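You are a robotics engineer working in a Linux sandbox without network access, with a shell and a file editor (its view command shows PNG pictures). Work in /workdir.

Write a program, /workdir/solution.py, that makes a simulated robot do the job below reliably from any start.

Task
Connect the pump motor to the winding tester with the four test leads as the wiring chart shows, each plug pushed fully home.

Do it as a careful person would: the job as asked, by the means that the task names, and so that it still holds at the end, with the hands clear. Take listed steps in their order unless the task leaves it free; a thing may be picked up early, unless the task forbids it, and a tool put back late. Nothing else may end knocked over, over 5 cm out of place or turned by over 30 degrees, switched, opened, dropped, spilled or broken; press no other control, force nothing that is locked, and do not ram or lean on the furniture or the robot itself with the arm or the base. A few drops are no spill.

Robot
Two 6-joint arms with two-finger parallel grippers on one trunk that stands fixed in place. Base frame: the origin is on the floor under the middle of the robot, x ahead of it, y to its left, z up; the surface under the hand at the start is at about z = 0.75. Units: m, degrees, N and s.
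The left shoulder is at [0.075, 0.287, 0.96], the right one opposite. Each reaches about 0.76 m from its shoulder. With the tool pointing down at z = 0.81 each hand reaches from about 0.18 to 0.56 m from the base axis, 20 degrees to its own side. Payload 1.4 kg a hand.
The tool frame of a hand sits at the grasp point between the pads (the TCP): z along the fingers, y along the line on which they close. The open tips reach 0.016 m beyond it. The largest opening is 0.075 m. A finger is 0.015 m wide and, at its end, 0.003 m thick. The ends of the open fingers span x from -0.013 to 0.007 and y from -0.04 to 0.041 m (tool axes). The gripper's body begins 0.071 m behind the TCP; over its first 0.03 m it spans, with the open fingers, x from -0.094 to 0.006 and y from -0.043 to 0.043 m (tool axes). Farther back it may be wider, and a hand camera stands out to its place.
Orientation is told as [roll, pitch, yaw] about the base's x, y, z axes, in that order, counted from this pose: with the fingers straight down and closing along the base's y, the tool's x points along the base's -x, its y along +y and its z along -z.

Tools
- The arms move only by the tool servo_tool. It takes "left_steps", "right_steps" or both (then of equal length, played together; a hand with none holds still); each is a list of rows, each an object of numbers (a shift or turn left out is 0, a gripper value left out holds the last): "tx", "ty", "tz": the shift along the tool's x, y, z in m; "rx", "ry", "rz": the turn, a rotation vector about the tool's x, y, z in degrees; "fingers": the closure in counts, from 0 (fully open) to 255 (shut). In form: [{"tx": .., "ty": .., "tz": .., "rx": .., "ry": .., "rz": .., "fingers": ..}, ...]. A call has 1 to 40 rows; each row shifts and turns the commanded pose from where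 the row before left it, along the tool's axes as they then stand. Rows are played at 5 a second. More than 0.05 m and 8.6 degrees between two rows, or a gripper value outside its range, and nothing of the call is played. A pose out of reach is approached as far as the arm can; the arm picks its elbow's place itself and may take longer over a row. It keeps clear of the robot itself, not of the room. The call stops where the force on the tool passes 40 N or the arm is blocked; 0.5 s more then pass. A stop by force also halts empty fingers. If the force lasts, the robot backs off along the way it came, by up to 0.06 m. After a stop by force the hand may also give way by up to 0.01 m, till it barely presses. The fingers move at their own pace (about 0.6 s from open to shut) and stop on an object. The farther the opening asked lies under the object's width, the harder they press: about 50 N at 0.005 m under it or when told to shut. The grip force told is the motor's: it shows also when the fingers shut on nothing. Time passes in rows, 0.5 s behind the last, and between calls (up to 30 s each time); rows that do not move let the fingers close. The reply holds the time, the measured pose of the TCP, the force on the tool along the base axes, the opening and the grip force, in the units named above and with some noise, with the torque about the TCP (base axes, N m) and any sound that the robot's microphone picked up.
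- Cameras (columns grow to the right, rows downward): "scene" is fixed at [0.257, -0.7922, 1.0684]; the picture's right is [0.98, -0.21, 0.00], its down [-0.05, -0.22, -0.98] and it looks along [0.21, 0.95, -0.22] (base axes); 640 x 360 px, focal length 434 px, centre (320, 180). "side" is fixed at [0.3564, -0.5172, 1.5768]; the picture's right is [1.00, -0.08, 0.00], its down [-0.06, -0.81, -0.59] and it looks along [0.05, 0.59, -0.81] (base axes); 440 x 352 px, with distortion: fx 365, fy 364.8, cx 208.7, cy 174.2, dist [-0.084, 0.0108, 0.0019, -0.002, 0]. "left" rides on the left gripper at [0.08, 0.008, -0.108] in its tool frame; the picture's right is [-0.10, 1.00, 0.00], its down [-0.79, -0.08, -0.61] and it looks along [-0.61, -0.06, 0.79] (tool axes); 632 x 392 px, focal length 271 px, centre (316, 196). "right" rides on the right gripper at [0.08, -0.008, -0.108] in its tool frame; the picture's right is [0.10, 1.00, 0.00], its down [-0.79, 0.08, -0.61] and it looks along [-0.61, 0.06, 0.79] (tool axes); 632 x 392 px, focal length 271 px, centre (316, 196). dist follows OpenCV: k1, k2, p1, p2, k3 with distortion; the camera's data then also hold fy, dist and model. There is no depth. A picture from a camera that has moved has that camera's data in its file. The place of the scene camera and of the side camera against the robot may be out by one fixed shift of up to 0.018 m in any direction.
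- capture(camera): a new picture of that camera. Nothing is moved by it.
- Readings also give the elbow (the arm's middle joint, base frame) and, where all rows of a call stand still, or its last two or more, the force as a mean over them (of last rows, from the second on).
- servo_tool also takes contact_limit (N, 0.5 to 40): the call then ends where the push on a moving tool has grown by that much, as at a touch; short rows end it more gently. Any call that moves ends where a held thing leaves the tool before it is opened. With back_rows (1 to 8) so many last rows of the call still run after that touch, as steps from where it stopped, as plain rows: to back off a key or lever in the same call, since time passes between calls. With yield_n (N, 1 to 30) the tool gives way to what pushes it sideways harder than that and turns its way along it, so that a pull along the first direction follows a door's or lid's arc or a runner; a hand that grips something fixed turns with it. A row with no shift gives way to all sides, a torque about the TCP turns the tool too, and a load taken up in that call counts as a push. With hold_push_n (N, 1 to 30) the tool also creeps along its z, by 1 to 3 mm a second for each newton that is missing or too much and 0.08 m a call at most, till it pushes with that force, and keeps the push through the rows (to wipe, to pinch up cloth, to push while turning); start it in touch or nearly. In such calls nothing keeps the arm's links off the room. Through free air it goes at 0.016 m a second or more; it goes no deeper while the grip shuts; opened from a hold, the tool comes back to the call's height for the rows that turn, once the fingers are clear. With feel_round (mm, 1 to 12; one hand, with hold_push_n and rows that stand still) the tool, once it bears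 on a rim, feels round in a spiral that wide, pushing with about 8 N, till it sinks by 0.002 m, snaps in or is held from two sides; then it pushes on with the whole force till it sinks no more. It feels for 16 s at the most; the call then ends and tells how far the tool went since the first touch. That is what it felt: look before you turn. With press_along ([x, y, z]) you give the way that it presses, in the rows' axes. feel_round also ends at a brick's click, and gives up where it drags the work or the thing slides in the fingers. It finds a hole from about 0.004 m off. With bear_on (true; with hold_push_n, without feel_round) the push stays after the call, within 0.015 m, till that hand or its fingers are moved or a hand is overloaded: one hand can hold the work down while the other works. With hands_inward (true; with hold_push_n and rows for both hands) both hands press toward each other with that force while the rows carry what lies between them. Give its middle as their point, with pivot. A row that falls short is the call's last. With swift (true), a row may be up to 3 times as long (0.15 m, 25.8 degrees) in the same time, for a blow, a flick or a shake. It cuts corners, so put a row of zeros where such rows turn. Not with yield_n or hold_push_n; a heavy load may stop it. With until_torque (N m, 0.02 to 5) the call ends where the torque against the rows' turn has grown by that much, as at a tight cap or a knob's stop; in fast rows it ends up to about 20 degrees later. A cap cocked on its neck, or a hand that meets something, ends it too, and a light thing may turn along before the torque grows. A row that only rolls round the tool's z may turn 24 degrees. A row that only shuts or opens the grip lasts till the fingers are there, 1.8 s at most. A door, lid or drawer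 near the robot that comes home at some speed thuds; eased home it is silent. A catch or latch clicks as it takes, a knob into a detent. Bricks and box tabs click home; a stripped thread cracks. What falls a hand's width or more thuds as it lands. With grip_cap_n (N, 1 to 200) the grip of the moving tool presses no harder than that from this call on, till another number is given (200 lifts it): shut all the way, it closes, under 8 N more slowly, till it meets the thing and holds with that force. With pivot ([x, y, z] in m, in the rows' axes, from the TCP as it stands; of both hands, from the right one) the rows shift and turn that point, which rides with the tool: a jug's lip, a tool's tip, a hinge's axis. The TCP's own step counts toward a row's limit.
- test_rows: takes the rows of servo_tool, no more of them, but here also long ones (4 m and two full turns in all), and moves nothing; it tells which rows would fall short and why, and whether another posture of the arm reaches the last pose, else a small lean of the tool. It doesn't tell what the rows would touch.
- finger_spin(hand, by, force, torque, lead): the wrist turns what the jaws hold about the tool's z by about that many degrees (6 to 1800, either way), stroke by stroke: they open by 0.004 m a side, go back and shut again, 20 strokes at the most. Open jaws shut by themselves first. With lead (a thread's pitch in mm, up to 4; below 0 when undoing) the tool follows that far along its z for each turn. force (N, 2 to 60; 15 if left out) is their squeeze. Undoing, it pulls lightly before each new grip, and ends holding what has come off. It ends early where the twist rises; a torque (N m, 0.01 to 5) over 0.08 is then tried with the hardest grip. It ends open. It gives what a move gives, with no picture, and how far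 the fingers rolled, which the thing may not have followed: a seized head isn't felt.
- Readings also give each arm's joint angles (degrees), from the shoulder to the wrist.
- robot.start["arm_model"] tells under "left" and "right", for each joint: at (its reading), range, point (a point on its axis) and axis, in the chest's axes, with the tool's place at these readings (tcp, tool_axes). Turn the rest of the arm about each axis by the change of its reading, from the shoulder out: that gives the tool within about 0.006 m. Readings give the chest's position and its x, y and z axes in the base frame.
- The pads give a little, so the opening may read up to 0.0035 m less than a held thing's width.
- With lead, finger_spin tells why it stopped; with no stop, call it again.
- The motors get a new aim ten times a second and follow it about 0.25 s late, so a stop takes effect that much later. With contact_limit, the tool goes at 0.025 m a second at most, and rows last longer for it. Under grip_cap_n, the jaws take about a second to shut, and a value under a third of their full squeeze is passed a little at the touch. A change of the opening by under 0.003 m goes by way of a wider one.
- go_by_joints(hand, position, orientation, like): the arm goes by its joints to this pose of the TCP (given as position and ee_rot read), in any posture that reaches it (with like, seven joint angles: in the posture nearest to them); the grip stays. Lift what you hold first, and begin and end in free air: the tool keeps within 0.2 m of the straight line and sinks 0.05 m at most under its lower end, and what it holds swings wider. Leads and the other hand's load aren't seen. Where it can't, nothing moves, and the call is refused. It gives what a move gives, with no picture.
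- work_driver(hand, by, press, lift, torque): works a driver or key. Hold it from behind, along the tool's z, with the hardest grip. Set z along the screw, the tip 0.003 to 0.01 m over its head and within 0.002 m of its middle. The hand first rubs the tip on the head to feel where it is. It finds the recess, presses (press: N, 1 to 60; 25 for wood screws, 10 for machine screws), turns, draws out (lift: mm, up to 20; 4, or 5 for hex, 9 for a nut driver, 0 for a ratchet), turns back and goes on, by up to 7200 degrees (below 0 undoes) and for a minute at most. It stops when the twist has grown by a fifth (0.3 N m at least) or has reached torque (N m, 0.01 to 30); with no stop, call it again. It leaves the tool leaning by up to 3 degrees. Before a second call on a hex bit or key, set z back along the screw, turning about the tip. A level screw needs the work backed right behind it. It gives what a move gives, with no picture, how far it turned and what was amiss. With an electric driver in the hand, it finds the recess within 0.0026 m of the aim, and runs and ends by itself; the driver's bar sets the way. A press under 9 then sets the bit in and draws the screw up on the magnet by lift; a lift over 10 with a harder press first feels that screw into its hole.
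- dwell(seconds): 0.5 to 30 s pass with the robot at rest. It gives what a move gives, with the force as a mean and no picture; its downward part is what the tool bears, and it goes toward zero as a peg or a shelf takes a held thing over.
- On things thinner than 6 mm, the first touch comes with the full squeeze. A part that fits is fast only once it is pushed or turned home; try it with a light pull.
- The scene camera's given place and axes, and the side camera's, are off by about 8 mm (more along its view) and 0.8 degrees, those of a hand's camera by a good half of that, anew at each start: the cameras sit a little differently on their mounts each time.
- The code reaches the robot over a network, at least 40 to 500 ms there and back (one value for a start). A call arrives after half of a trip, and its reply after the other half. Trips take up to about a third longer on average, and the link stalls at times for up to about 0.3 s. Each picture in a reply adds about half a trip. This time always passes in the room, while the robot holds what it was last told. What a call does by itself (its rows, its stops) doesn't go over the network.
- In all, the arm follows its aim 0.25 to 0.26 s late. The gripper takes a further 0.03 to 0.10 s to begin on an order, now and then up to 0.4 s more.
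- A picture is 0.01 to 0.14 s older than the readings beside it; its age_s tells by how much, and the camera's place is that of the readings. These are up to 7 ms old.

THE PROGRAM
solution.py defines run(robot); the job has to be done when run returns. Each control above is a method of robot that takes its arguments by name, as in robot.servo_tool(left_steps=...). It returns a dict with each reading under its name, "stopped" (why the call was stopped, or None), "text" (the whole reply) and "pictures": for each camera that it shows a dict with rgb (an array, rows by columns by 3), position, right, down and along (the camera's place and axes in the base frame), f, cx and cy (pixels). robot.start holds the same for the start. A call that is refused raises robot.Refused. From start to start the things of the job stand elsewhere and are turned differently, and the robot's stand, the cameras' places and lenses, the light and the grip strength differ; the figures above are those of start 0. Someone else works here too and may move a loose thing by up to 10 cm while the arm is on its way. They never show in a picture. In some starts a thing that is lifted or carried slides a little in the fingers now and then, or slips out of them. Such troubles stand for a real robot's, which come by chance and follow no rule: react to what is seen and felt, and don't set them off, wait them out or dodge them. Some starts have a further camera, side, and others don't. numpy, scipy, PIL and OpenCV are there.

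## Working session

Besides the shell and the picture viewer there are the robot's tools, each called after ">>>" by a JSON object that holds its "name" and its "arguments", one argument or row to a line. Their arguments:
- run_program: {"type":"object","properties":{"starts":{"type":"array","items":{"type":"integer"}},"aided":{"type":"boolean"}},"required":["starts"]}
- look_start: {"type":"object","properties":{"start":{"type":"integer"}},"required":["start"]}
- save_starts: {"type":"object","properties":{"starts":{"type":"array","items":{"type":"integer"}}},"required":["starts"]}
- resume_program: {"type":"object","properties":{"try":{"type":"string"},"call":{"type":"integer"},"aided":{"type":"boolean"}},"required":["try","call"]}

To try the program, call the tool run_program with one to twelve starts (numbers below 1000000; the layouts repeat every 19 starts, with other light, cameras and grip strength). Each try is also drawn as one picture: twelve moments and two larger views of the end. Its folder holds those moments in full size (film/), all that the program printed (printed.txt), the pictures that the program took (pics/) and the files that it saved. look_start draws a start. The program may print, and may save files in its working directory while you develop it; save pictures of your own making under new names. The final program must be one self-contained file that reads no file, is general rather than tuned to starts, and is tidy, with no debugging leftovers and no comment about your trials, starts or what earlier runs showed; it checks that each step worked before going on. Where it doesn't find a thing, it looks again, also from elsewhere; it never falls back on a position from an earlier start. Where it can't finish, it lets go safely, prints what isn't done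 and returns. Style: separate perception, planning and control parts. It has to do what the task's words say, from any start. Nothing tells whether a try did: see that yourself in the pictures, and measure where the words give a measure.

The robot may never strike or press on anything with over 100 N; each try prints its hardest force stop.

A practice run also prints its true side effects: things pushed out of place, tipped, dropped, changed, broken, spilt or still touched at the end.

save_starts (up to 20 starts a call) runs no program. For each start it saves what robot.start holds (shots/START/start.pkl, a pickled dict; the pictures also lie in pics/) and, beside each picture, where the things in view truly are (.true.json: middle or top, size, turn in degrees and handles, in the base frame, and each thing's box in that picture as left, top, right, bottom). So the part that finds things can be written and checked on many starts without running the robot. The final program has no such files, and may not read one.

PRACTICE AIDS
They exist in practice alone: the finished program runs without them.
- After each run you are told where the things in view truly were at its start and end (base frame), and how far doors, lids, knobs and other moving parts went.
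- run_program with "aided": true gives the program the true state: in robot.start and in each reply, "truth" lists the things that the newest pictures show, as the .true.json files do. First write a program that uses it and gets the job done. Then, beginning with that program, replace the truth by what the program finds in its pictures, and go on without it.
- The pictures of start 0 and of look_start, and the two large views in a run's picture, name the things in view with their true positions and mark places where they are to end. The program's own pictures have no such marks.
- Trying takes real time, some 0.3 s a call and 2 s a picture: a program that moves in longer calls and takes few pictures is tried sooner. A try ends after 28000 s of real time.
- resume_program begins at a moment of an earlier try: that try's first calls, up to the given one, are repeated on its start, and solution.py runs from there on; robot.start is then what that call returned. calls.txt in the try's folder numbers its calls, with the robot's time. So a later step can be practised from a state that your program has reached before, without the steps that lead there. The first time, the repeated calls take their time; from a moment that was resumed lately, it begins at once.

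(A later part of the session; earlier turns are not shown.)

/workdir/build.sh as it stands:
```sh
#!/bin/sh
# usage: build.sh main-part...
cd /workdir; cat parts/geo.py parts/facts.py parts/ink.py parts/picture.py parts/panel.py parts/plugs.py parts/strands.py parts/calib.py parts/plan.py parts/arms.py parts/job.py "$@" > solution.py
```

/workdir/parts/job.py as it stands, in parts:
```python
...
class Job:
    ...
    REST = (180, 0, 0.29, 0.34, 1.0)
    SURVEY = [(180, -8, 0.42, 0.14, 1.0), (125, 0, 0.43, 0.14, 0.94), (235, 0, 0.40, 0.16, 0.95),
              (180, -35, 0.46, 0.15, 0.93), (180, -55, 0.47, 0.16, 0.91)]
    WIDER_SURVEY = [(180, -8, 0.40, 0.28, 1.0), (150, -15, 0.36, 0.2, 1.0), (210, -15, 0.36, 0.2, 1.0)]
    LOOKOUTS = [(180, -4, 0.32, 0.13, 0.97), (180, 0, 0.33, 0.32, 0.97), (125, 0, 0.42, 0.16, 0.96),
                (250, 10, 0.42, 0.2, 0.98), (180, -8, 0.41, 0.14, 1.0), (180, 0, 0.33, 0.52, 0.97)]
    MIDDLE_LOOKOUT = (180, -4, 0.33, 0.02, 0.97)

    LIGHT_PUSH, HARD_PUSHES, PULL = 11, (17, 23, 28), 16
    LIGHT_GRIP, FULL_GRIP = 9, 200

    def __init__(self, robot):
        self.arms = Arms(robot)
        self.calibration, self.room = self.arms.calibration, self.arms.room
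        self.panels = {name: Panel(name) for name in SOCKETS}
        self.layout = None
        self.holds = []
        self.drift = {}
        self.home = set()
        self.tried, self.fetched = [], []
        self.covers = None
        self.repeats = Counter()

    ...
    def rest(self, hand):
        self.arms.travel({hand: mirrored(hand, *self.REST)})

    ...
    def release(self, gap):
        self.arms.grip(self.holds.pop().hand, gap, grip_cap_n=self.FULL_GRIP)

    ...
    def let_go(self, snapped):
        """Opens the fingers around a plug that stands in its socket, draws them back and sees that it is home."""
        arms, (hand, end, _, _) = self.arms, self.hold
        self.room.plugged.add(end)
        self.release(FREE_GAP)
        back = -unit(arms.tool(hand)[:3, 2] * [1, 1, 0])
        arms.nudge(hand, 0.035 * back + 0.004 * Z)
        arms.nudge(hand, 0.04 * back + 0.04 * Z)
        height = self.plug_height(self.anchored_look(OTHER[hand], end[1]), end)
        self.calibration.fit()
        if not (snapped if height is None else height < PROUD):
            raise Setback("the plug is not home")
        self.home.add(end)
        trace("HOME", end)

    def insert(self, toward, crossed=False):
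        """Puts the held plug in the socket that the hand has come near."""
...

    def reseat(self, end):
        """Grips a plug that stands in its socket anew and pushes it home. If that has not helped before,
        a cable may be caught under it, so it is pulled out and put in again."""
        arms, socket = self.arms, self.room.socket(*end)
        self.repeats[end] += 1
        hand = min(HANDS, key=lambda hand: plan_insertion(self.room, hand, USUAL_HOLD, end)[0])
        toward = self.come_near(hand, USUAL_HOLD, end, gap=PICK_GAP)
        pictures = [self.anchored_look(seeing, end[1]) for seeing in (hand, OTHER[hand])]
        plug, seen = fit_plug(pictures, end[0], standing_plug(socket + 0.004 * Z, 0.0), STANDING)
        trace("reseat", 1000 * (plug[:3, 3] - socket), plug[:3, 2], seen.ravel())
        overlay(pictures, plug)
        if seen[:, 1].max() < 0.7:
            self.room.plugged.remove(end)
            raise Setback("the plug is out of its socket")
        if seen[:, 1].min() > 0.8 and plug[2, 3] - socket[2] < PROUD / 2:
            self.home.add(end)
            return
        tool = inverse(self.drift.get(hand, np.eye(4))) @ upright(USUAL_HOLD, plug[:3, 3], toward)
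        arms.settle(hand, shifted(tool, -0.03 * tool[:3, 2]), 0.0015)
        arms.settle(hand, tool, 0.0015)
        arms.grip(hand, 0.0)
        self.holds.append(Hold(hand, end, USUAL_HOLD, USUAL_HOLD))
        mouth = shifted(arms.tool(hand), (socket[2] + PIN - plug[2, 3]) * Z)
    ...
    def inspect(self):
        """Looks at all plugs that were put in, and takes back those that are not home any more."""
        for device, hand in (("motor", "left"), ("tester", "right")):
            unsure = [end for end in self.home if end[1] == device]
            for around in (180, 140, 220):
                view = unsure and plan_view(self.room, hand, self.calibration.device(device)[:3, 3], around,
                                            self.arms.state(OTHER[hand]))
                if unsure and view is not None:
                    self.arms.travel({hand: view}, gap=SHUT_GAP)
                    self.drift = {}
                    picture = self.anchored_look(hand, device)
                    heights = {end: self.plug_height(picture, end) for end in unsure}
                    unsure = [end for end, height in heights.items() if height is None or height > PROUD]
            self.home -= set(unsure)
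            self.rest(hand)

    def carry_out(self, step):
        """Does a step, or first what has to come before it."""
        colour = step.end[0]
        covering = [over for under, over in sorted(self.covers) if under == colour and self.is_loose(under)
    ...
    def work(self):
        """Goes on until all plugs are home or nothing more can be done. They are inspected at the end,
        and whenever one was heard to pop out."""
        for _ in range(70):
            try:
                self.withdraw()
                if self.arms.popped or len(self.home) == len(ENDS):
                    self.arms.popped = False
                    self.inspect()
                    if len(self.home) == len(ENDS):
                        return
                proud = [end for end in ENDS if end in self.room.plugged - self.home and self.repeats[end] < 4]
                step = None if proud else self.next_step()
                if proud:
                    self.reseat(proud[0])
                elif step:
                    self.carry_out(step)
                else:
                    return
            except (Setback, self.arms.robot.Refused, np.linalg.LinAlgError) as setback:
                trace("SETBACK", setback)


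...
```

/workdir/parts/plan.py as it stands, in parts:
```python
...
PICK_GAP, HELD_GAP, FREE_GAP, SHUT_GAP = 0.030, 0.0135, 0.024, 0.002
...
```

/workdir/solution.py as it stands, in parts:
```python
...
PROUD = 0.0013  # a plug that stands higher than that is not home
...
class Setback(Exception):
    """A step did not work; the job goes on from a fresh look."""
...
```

```bash
cd /workdir && cp solution.py sol_019.py && rm -rf parts_old9 && cp -r parts parts_old9 && python3 - <<'E'
p='parts/job.py'; s=open(p).read()
def rep(a,b):
    global s
    assert s.count(a)==1,(s.count(a),a)
    s=s.replace(a,b)
rep("LIGHT_PUSH, HARD_PUSHES, PULL = 11, (17, 23, 28), 16","LIGHT_PUSH, HARD_PUSHES, PULL = 11, (17, 23, 23, 25, 27), 16")
rep("        self.home = set()\n","        self.latched, self.home = set(), set()  # the ends that were heard to snap in, and those also seen home\n")
rep('''        self.room.plugged.add(end)
        self.release(FREE_GAP)
        back =''','''        self.room.plugged.add(end)
        if snapped:
            self.latched.add(end)
        self.release(FREE_GAP)
        back =''')
rep('''        if not (snapped if height is None else height < PROUD):
''','''        if end not in self.latched or height is not None and height > PROUD:
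''')
rep('''        if seen[:, 1].max() < 0.7:
            self.room.plugged.remove(end)
            raise Setback("the plug is out of its socket")
        if seen[:, 1].min() > 0.8 and plug''','''        if seen[:, 1].max() < 0.7:
            self.unplugged(end)
            raise Setback("the plug is out of its socket")
        if end in self.latched and seen[:, 1].min() > 0.8 and plug''')
rep('''            self.room.plugged.remove(end)
            self.insert(toward, crossed=True)''','''            self.unplugged(end)
            arms.popped = False
            self.insert(toward, crossed=True)''')
rep('''    def reseat(self, end):''','''    def unplugged(self, end):
        self.room.plugged.remove(end)
        self.latched.discard(end)

    def reseat(self, end):''')
rep('''            self.home -= set(unsure)
            self.rest(hand)
''','''            self.home -= set(unsure)
            if self.arms.popped:
                self.latched -= set(unsure)
            self.rest(hand)
        self.arms.popped = False
''')
rep('''                    self.arms.popped = False
                    self.inspect()''','''                    self.inspect()''')
open(p,'w').write(s)
E
cat parts/plan.py
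```

```text
# ======================================================================================
# Planning
# ======================================================================================

PICK_GAP, HELD_GAP, FREE_GAP, SHUT_GAP = 0.030, 0.0135, 0.024, 0.002
GRIP_BACK = 0.013
USUAL_TILT = 33.0
HOVER = 0.01

# Short spans first, so that a finished lead hardly ever hangs low over an empty socket.
ENDS = [("red", "motor"), ("red", "tester"), ("yellow", "motor"), ("yellow", "tester"),
        ("blue", "tester"), ("blue", "motor"), ("green", "tester"), ("green", "motor")]

Layout = namedtuple("Layout", "plugs cables pictures")
Step = namedtuple("Step", "cost end hand plug grasp spot")
Fetch = namedtuple("Fetch", "cost end hand plug tool gap")
FETCH_COST = 15.0

# Strokes (x, y from a socket, in its plate's frame) with which a pin takes a cable out of the way.
SWEEPS = [((0.012, 0.0), (-0.055, 0.0)), ((0.004, 0.014), (-0.03, -0.018)),
          ((0.004, -0.014), (-0.03, 0.018)), ((-0.014, 0.0), (0.013, 0.0))]


def best(cost):
    """The index of the least cost, or None if all are infinite."""
    return int(np.argmin(cost)) if np.isfinite(cost).any() else None


def shortfall(value, wanted, least):
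    """A cost that grows from 0 at the wanted value to 1 at the least one and is infinite below."""
    return np.where(value < least, np.inf, np.clip((wanted - value) / (wanted - least), 0, 1) ** 2)


def combinations(*values):
    return np.array(list(itertools.product(*values)), float).T


def hand_points(gap):
    """Points on a gripper, and spheres (x, y, z, radius) around its motor and camera."""
    points = []
    for z in (0.0165, 0.010, 0.0, -0.011, -0.022, -0.034, -0.05, -0.071):
        back, front, thickness = (np.interp(-z, -FINGER[:, 0], FINGER[:, i]) for i in (1, 2, 3))
        points += [[x, side * (gap / 2 + thickness), z, 0.0] for side in (-1, 1)
                   for x in np.linspace(back, front, 2 + int((front - back) / 0.025))]
    points += [[x, y, z, 0.0] for x in (-0.094, -0.043, 0.008) for y in (-0.05, 0, 0.05) for z in (-0.1, -0.071)]
    return np.array(points + [[-0.044, 0, -0.12, 0.036], [-0.044, 0, -0.165, 0.045], [0.087, 0, -0.117, 0.022],
                              [0.055, 0, -0.115, 0.012], [0.025, 0, -0.115, 0.012]])


def hand_spheres(gap):
    """Spheres that enclose a gripper; the first four are at its fingertips."""
    fingers = [[x, side * (gap / 2 + y), z, radius] for x, y, z, radius in (
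        (-0.002, 0.002, 0.005, 0.013), (-0.012, 0.003, -0.018, 0.021), (-0.015, 0.008, -0.05, 0.028),
        (-0.06, 0.008, -0.06, 0.032)) for side in (-1, 1)]
    body = [[x, y, -0.083, 0.034] for x in (-0.068, -0.02) for y in (-0.025, 0.025)]
    return np.vstack([fingers, body, hand_points(gap)[-5:]])


def box_distance(points, pose, low, high):
    beyond = np.abs(apply(inverse(pose), points) - np.add(low, high) / 2) - np.subtract(high, low) / 2
    return np.linalg.norm(np.maximum(beyond, 0), axis=-1) + np.minimum(beyond.max(-1), 0)


class Room:
    """What the arms have to keep clear of, and the poses that they can take in it."""

    def __init__(self, calibration):
        self.calibration = calibration
        self.plugged = set()

    def socket(self, colour, device):
        """Where a plug's face is once it is home."""
        index = SOCKETS[device].index(WIRING[colour][device])
        return apply(self.calibration.device(device), [0.0, SOCKET_Y[index], SEAT])

    def from_slack(self, places):
        """How far places are from the gap between the devices, where the slack of the finished leads
        hangs; it reaches about as far as 1."""
        gap = np.mean([place[:2] for place in self.calibration.places.values()], 0)
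        return np.linalg.norm(places[..., :2] - gap, axis=-1) / 0.103

    def boxes(self, working_at):
        """The obstacles. The arcs of the plugged leads count too, except for a hand that works at a socket."""
        boxes = [(np.eye(4), *STAND_BOX)]
        for name in self.calibration.places:
            boxes += [(self.calibration.device(name), *box) for box in DEVICE_BOXES[name] + [CHART_BOX]]
        sockets = np.array([self.socket(*end) for end in self.plugged if end != working_at])
        boxes += [(np.eye(4), socket - [0.008, 0.008, 0.0], socket + [0.008, 0.008, 0.05]) for socket in sockets]
        if len(sockets) and not working_at:
            boxes.append((np.eye(4), sockets.min(0) - [0.015, 0.03, 0.0], sockets.max(0) + [0.03, 0.03, 0.075]))
        return boxes

    def spheres(self, hand, q, on_hand):
        """Centres and radii for the arm and for these spheres of its hand."""
        calibration = self.calibration
        tool, joints, _ = calibration.kinematics[hand].chain(calibration.true_joints(hand, q))
        links = [joints[..., i, :] + share * (joints[..., i + 1, :] - joints[..., i, :])
                 for i in (1, 2) for share in (0.25, 0.5, 0.75, 1.0)] + [joints[..., 4, :]]
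        centres = np.concatenate([apply(tool, on_hand[:, :3]), np.stack(links, -2)], -2)
        return centres + calibration.arms[hand][12:15], np.r_[on_hand[:, 3], [0.05] * 8, 0.04]

    def clearances(self, hand, q, gap, other=None, working_at=None):
        """The arm's distance from the table, from what stands on it, and from the other arm, which is
        given by its joints and its gap."""
        centres, radii = self.spheres(hand, q, hand_points(gap))
        table = (centres[..., 2] - radii).min(-1) - TABLE
        things = np.min([(box_distance(centres, *box) - radii).min(-1) for box in self.boxes(working_at)], 0)
        if other is None:
            return table, things, np.ones_like(table)
        centres, radii = self.spheres(hand, q, hand_spheres(gap))
        others, sizes = self.spheres(OTHER[hand], other[0], hand_spheres(other[1]))
        apart = np.linalg.norm(centres[..., None, :] - others, axis=-1) - radii[:, None] - sizes
        return table, things, apart.min((-1, -2))

    def strain(self, hand, tools, gap, height=(0.0, -1.0), distance=(0.009, 0.002), other=None, working_at=None):
        """A cost for each tool pose: how near it takes the arm to its limits and to obstacles. `height` and
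        `distance` are the wanted and the least clearance from the table and from what stands on it."""
        q, margin = self.calibration.joints(hand, tools)
        cost = shortfall(margin, 9.0, 2.0)
        within = np.isfinite(cost)
        if within.any():
            table, things, arm = self.clearances(hand, q[within], gap, other, working_at)
            cost[within] += shortfall(table, *height) + shortfall(things, *distance) + shortfall(arm, 0.05, 0.025)
        return cost

    def route(self, hand, start, goal, gap, other, carrying):
        """Joint waypoints from start to goal: straight if that is clear, else by raised detours. What is
        carried stays low over the table, and the fingers keep out of the slack, in whose loops they could catch."""
        ends = np.array([start, goal])
        places = self.calibration.tool(hand, ends)[:, :3, 3]
        at_ends = np.array(self.clearances(hand, ends, gap, other)) - 0.002

        def cost(a, b):
            q = np.linspace(a, b, 3 + int(np.abs(b - a).max() / 4))
            path = self.calibration.tool(hand, q)[:, :3, 3]
            away = np.linalg.norm(path[:, None] - places, axis=-1)
            wanted = np.minimum((at_ends[:, None] + 0.25 * np.maximum(away - 0.02, 0)).min(-1), [[0.05], [0.03], [0.04]])
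            lack = np.maximum(wanted - self.clearances(hand, q, gap, other), 0)
            astray = max(min(0.33, places[:, 0].min()) - path[:, 0].min(), path[:, 2].max() - TABLE - 0.19, 0.0)
            in_slack = len(self.plugged) > 1 and (self.from_slack(path) < 1.5) & (path[:, 2] < TABLE + 0.135)
            wading = np.mean(in_slack) * np.linalg.norm(np.diff(path[:, :2], axis=0), axis=1).sum()
            blocked = (lack > np.maximum(0.6 * wanted, 0.002)).any()
            return np.abs(b - a).max() + 1e4 * lack.max(1).sum() + 2e3 * carrying * astray + 700 * wading + 1e6 * blocked

        options = [(cost(start, goal), [goal])]
        if options[0][0] > np.abs(goal - start).max() + 20:
            back, aside, up = combinations((0, 0.06, 0.12), (0, 0.08), (0, 0.05, 0.11, 0.18))
            detours = []
            for q in (start, (start + goal) / 2, goal):
                tools = shifted(self.calibration.tool(hand, q), np.c_[-back, aside * SIDE[hand], up])
                vias, margin = self.calibration.joints(hand, tools)
                detours += [(cost(start, via), cost(via, goal), via) for via in vias[margin > 1.0]]
            options += [(out + home + 10, [via, goal]) for out, home, via in detours]
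            firsts = sorted(detours, key=lambda d: d[0] + 0.05 * d[1])[:5]
            lasts = sorted(detours, key=lambda d: d[1] + 0.05 * d[0])[:5]
            options += [(a[0] + cost(a[2], b[2]) + b[1] + 20, [a[2], b[2], goal]) for a in firsts for b in lasts]
        price, waypoints = min(options, key=lambda option: option[0])
        return waypoints if price < 1e6 else None


def mirrored(hand, toward, tilt, x, y, z):
    """A pose that is told for the left hand, or its mirror image for the right one."""
    return frame(hand_rotation(toward * SIDE[hand], tilt), [x, y * SIDE[hand], z])


def grasp_pose(plug, tilt, lean=0.0, skew=0.0, incline=0.0):
    """The tool's pose with its open fingers on the table astride a lying plug, which may be propped up
    by `incline`, and the plug's pose in the tool's frame once they have shut."""
    toward = azimuth(plug[..., :3, 2])
    level = turn(heading(toward + 90), incline) @ hand_rotation(toward + skew, 0.0, lean)
    along, up, rot = level[..., 0], -level[..., 2], level @ turn(Y, tilt)
    corners = PAD_END @ np.swapaxes(rot, -1, -2)
    ahead = np.einsum("...ij,...j->...i", corners, along).max(-1)
    middle = plug_middle(plug) + BODY / 2 * np.sin(np.radians(incline)) * Z
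    on_axis = middle + along * (BODY / 2 - GRIP_BACK - ahead)[..., None]
    tool = frame(rot, on_axis + up * ((TABLE - corners[..., 2].min(-1) - on_axis[..., 2]) / up[..., 2])[..., None])
    pin = along * np.sign(np.sum(along * plug[..., :3, 2], -1, keepdims=True))
    return tool, inverse(tool) @ frame(np.stack([np.cross(up, pin), up, pin], -1), middle + pin * BODY / 2)


def hold_at(tilt):
    return grasp_pose(lying_plug([0.0, 0.0, LYING], 0.0), tilt)[1]


USUAL_HOLD = hold_at(USUAL_TILT)


def clutter(layout, but=None):
    """Places (x, y) of all that lies on the table, but for one plug."""
    on_plug = [[x, 0.0, z] for x in (-0.005, 0.005) for z in np.arange(-BODY - RELIEF, PIN, 0.003)]
    plugs = [apply(plug, on_plug)[:, :2] for own in layout.plugs.values() for plug in own
             if but is None or np.linalg.norm(plug_middle(plug) - plug_middle(but)) > 0.01]
    return np.vstack(plugs + list(layout.cables.values()))


def crowding(plugs, places, along, across):
    """How many of the places lie within these ranges along and to either side of each lying plug."""
    offsets = places - plugs[..., None, :2, 3]
    ahead = np.sum(offsets * plugs[..., None, :2, 2], -1)
    aside = np.abs(np.sum(offsets * plugs[..., None, :2, 0], -1))
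    return ((along[0] < ahead) & (ahead < along[1]) & (across[0] < aside) & (aside < across[1])).sum(-1)


def grasp_costs(room, hand, tools):
    return room.strain(hand, tools, PICK_GAP) + room.strain(hand, shifted(tools, 0.05 * Z), PICK_GAP)


def direct_grasps(room, hand, plug):
    """Grasps (tilt, lean, skew) after which the plug can be put in, with their costs."""
    tilt, lean, skew = grasps = combinations((27, 30, 33), (-10, 0, 10), (-16, -8, 0, 8, 16))
    cost = ((tilt - USUAL_TILT) / 7) ** 2 + (lean / 10) ** 2 + (skew / 14) ** 2
    cost += shortfall(37 - tilt - np.abs(lean) / 2, 2, 0) + grasp_costs(room, hand, grasp_pose(plug, *grasps)[0])
    return cost, grasps.T


def carrying_grasps(room, hand, plug):
    """Any grasps (tilt, lean, skew) by which the plug can be moved on the table, with their costs."""
    tilt, _, skew = grasps = combinations((-30, -15, 0, 15, 30), (0,), (-15, 0, 15, 165, 180, 195))
    cost = ((tilt - 15) / 40) ** 2 + (wrap(2 * skew) / 35) ** 2
    return cost + grasp_costs(room, hand, grasp_pose(plug, *grasps)[0]), grasps.T


def upright(in_hand, face, toward):
    """The tool's pose that stands the held plug's face at this place, the fingers pointing `toward`."""
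    down = in_hand[..., :3, 2]
    ahead = unit(Z - down * down[..., 2:])
    rot = turn(Z, toward) @ np.stack([ahead, np.cross(ahead, down), -down], -2)
    return frame(rot, face - np.einsum("...ij,...j->...i", rot, in_hand[..., :3, 3]))


def standoff(home):
    """The pose in front of and above a socket, from which the hand comes and to which it leaves."""
    return shifted(home, 0.045 * Z - 0.05 * unit(home[..., :3, 2] * [1, 1, 0]))


def plan_insertion(room, hand, in_hand, end):
    """The cost and the heading of the best way for this hand to put a plug in."""
    swing = np.arange(-45.0, 46.0, 5.0)
    toward = azimuth(room.calibration.device(end[1])[:3, 0]) + swing
    home = upright(in_hand, room.socket(*end), toward)
    cost = (swing / 45) ** 2 + room.strain(hand, home, FREE_GAP, (0.03, 0.014), working_at=end)
    for tools in (shifted(home, (PIN + HOVER) * Z), standoff(home)):
        cost += room.strain(hand, tools, FREE_GAP, working_at=end)
    return cost.min(), toward[cost.argmin()]


def insertion_cost(room, hand, end):
    """The cost for this hand to put a plug in, counting in that the plug may swing a little in the fingers."""
    swung = [plan_insertion(room, hand, hold_at(USUAL_TILT + swing), end)[0] for swing in (-7, 7)]
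    return plan_insertion(room, hand, USUAL_HOLD, end)[0] + min(max(swung), 8) / 2


def plan_spots(room, layout, end, plug):
    """The best places to lay a plug down so that a hand can then take it and put it in, with their costs."""
    x, y, degrees = combinations(np.arange(0.33, 0.46, 0.03), np.arange(-0.2, 0.21, 0.04), range(0, 360, 20))
    spots = lying_plug(np.c_[x, y, np.full_like(x, LYING)] + heading(degrees) * BODY / 2, degrees)
    cost = np.full(len(spots), np.inf)
    for hand in HANDS:
        taking = insertion_cost(room, hand, end)
        if np.isfinite(taking):
            ease = [room.strain(hand, grasp_pose(spots, USUAL_TILT, 0.0, skew)[0], PICK_GAP, distance=(0.03, 0.01))
                    for skew in (-12, 12)]
            cost = np.minimum(cost, taking + 2 * np.max(ease, 0))
    colour = end[0]
    lead = np.vstack([layout.cables[colour], plug[None, :2, 3]]).mean(0)
    cost += (angle_between(spots[:, :2, 2], spots[:, :2, 3] - lead) / 90) ** 2 + shortfall(x, 0.37, 0.3)
    cost += (wrap(degrees - azimuth(plug[:3, 2])) / 120) ** 2 + 4 * np.linalg.norm(spots[:, :2, 3] - plug[:2, 3], axis=1)
    cost += 3 * shortfall(room.from_slack(plug_middle(spots)), 1.5, 1.1)
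    cost += np.minimum(0.3 * crowding(spots, clutter(layout, plug), (-0.06, 0.03), (-1, 0.035)), 4)
    order = np.argsort(cost)[:120]
    return cost[order], spots[order]


def laying_costs(room, hand, in_hand, spots):
    """The cost of laying down at each spot a plug that is held in each of these ways."""
    tools = spots @ inverse(in_hand)[..., None, :, :]
    return grasp_costs(room, hand, tools.reshape(-1, 4, 4)).reshape(tools.shape[:-2])


def cheapest(steps):
    return min((step for step in steps if step and np.isfinite(step.cost)), key=lambda step: step.cost, default=None)


def tries_at(place, colour, tried):
    return sum(step.end[0] == colour and np.linalg.norm(step.plug[:3, 3] - place) < 0.028 for step in tried)


def trouble(layout, colour, plug, tried):
    """A cost for what lies where the fingers come down beside a plug, and for earlier tries at it."""
    crowded = min(0.5 * crowding(plug, clutter(layout, plug), (-0.04, -0.006), (0.009, 0.021)), 3)
    return crowded + tries_at(plug[:3, 3], colour, tried) ** 4


def inserting_steps(room, layout, end, plug, tried, hands=HANDS):
    """For each hand, its best way to take a plug and put it in."""
    for hand in hands:
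        cost, grasps = direct_grasps(room, hand, plug)
        again = sum(step[1:3] == (end, hand) and step.spot is None for step in tried)
        yield Step(cost.min() + insertion_cost(room, hand, end) + trouble(layout, end[0], plug, tried) + again,
                   end, hand, plug, grasps[cost.argmin()], None)


def moving_steps(room, layout, end, plug, tried):
    """For each hand, its best way to take a plug and lay it where it can be put in from."""
    spot_costs, spots = plan_spots(room, layout, end, plug)
    for hand in HANDS:
        cost, grasps = carrying_grasps(room, hand, plug)
        few = np.argsort(cost)[:6]
        if np.isfinite(cost[few[0]]):
            cost = cost[few, None] + laying_costs(room, hand, grasp_pose(plug, *grasps[few].T)[1], spots) + spot_costs
            grasp, spot = np.unravel_index(cost.argmin(), cost.shape)
            again = sum(step[1:3] == (end, hand) and step.spot is not None for step in tried)
            yield Step(3 + cost.min() + trouble(layout, end[0], plug, tried) + 2 * again,
                       end, hand, plug, grasps[few[grasp]], spots[spot])


def plan_step(room, layout, end, tried):
    """The best next step toward one end of a lead: to put a loose plug in, or first to lay it elsewhere.
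    What has been tried costs more. Returns None if no hand can grip a plug of this colour."""
    return cheapest(step for plug in layout.plugs[end[0]] for steps in (inserting_steps, moving_steps)
                    for step in steps(room, layout, end, plug, tried))


def plan_clearing(room, layout, ends, tried):
    """A step that takes a plug for one of these ends from where the slack of a finished lead will hang."""
    return cheapest(step for end in ends for plug in layout.plugs[end[0]] if room.from_slack(plug_middle(plug)) < 1
                    and sum(earlier.end[0] == end[0] for earlier in tried) < 3
                    for step in moving_steps(room, layout, end, plug, tried))


def plan_grip(room, layout, hand, colour, tried):
    """The best way for this hand to take hold of a lead, if it can be so as to put the plug in later."""
    end, steps = (colour, "motor" if hand == "left" else "tester"), []
    for plug in layout.plugs[colour]:
        cost, grasps = carrying_grasps(room, hand, plug)
        steps.append(Step(5 + cost.min() + trouble(layout, colour, plug, tried), end, hand, plug,
                          grasps[cost.argmin()], None))
        steps += inserting_steps(room, layout, end, plug, tried, [hand])
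    return cheapest(steps)


def loose_part(room, strands, end):
    """The points of a lead that lie clear of the devices and of its plugged end, and how far each is from a
    loose plug. If no plug shows, it is taken to be beyond the point that is farthest from the other socket."""
    other = next(other for other in ENDS if other[0] == end[0] and other != end)
    offsets = strands[:, :3] - room.socket(*other)
    arc = (np.linalg.norm(offsets[:, :2], axis=1) < 0.06) & (offsets[:, 2] > 0.03) & (other in room.plugged)
    keep = ~arc & (np.min([box_distance(strands[:, :3], *box) for box in room.boxes(end)], 0) > 0.003)
    strands, offsets = strands[keep], offsets[keep]
    plugs = strands[strands[:, 3] > 0.0048]
    if not len(plugs):
        plugs = strands[np.argsort(np.linalg.norm(offsets, axis=1))[-1:]]
    return strands, cKDTree(plugs[:, :3]).query(strands[:, :3])[0]


def strand_grasps(point, radius, along, own, others):
    """Tool poses with the fingers astride a lead at this point, their gap, and a cost for each: for a
    crooked or shallow grip, and for other strands under or between the fingers."""
    gap = 2 * radius + 0.013
    toward, tilt, lean, depth = combinations(range(0, 360, 15), range(-30, 61, 15), (-20, 0, 20), (0.003, 0.008))
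    rots = hand_rotation(toward, tilt, lean)
    room_below = point[2] - TABLE - np.abs(np.sin(np.radians(lean))) * gap / 2
    depth = np.minimum(depth, room_below / -rots[:, 2, 2])
    across, ahead = np.abs(along @ rots)[:, 1:].T
    cost = (across / 0.2) ** 2 + shortfall(1 - ahead, 0.6, 0.38) + shortfall(depth, 0.008, 0.0005)
    cost += (tilt / 60) ** 2 + (lean / 25) ** 2
    few = np.argsort(cost)[:min(60, (cost < 4).sum())]
    tools = frame(rots[few], point + rots[few, :, 2] * depth[few, None] - rots[few] @ [0.0015, 0.0, 0.016])
    cost = cost[few]
    for strands, nearest in ((own, radius + 0.004), (others, 0.0)):
        x, y, z = np.moveaxis(apply(inverse(tools), strands[np.linalg.norm(strands - point, axis=1) < 0.06]), -1, 0)
        hit = (0.5 * z - 0.018 < x) & (x < 0.011) & (z < 0.02) & (nearest <= np.abs(y)) & (np.abs(y) < gap / 2 + 0.007)
        cost = cost + np.minimum(0.4 * hit.sum(-1), 4)
    return tools, gap, cost


def plan_fetch(room, strands, end, fetched):
    """The best way to take a lead whose plug cannot be picked up as it lies: by the cable near that plug,
    or by the plug however it stands. The piece that is gripped then counts as a plug to be laid down."""
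    own, from_plug = loose_part(room, strands[end[0]], end)
    others = np.vstack([points[:, :3] for colour, points in strands.items() if colour != end[0]])
    spaced = np.unique(np.round(own[:, :3] / 0.01), axis=0, return_index=True)[1]
    remote = [25 * from_plug[i] + 2 * tries_at(own[i, :3], end[0], fetched) for i in spaced]
    options = []
    for penalty, (*point, radius) in sorted(zip(remote, own[spaced].tolist()))[:70]:
        point = np.array(point)
        along = direction_at(own, point)
        if along is None or radius > 0.0085:
            continue
        tools, gap, costs = strand_grasps(point, radius, along, own[:, :3], others)
        for hand in HANDS if len(tools) else ():
            cost = costs + sum(room.strain(hand, shifted(tools, up * Z), gap, (0.0, -0.002), (0.005, 0.001), working_at=end)
                               for up in (0.0, 0.05))
            tool = tools[cost.argmin()]
            up = unit(along * (along @ tool[:3, 2]) - tool[:3, 2])
            piece = frame(np.stack([np.cross(up, along), up, along], -1), point + along * BODY / 2)
            options.append(Fetch(FETCH_COST + penalty + cost.min(), end, hand, piece, tool, gap))
    return cheapest(options)


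def plan_carry(room, hand, tool, place):
    """The pose at this place for which a tool has to turn least."""
    yaw, roll, pitch = combinations(range(-90, 91, 15), range(-75, 76, 15), (-30, 0, 30))
    spins = turn(X, roll) @ turn(Y, pitch) @ turn(Z, yaw)
    tools = frame(spins @ tool[:3, :3], place)
    return tools[np.argmin(Rotation.from_matrix(spins).magnitude() + room.strain(hand, tools, HELD_GAP, (0.06, 0.03)))]


def plan_view(room, hand, socket, around, other):
    """A pose from which this hand's camera sees a socket from about this direction, past the plugs and
    the other arm; None if there is none."""
    distance, swing, elevation, roll, beside = combinations(
        (0.17, 0.2, 0.24, 0.28), (-30, -15, 0, 15, 30), (26, 34, 42, 52), range(-180, 180, 20), (-24, 0, 24))
    back = heading(around + swing) * np.cos(np.radians(elevation))[:, None] + Z * np.sin(np.radians(elevation))[:, None]
    right = unit(np.cross(back, Z))
    rot = np.stack([right, np.cross(right, back), -back], -1) @ turn(Z, roll) @ turn(Y, beside) @ turn(X, -20.0)
    target = socket + 0.015 * Z
    tools = frame(rot, target + back * distance[:, None]) @ inverse(room.calibration.mount(hand))
    cost = 12 * distance + (swing / 30) ** 2 + ((elevation - 30) / 20) ** 2 + (beside / 60) ** 2
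    cost += 2 * room.strain(hand, tools, SHUT_GAP, (0.07, 0.04), (0.04, 0.022), other)
    centres, radii = room.spheres(OTHER[hand], other[0], hand_spheres(other[1])[4:])
    plugs = [room.socket(*end) + height * Z for end in room.plugged for height in (0.006, 0.018, 0.03, 0.042)]
    for centre, radius in list(zip(centres, radii - 0.008)) + [(centre, 0.008) for centre in plugs]:
        if np.linalg.norm((centre - socket)[:2]) > 0.01:
            clear = np.linalg.norm(np.cross(back, centre - target), axis=-1) - radius
            cost += 2 * np.clip(1 - clear / 0.012, 0, 1) * (back @ (centre - target) > 0)
    index = best(cost)
    return None if index is None else tools[index]


class HoleSearch:
    """Where a hole may be, as an offset from where it is seen, given where the pin has missed it."""

    def __init__(self, toward):
        self.places = combinations(*[np.linspace(-0.005, 0.005, 41)] * 2).T
        likeliest = -0.0005 * heading(toward)[:2]
        self.chances = (1 + np.sum((self.places - likeliest) ** 2, 1) / 0.0014 ** 2) ** -2.5

    def missed(self, place):
        self.chances *= 1 - 0.85 * np.exp(-(np.linalg.norm(self.places - place, axis=1) / 0.0011) ** 4)

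    def aim(self):
        return self.places[blur(self.chances.reshape(41, 41), 2.5).argmax()]
```

```bash
cd /workdir && python3 - <<'E'
p='parts/job.py'; s=open(p).read()
def rep(a,b):
    global s
    assert s.count(a)==1,(s.count(a),a)
    s=s.replace(a,b)
rep('''            if self.arms.popped:
                self.latched -= set(unsure)
            self.rest(hand)
        self.arms.popped = False
''','''            if popped:
                self.latched -= set(unsure)
            self.rest(hand)
''')
rep('''not home any more."""
''','''not home any more."""
        popped, self.arms.popped = self.arms.popped, False
''')
open(p,'w').write(s)
E
./build.sh parts/debug.py && python3 -m pyflakes solution.py 2>&1 | head; python3 -c "import ast;ast.parse(open('solution.py').read())"; cp solution.py sol_020.py
```

```text
python3.13: No module named pyflakes
```

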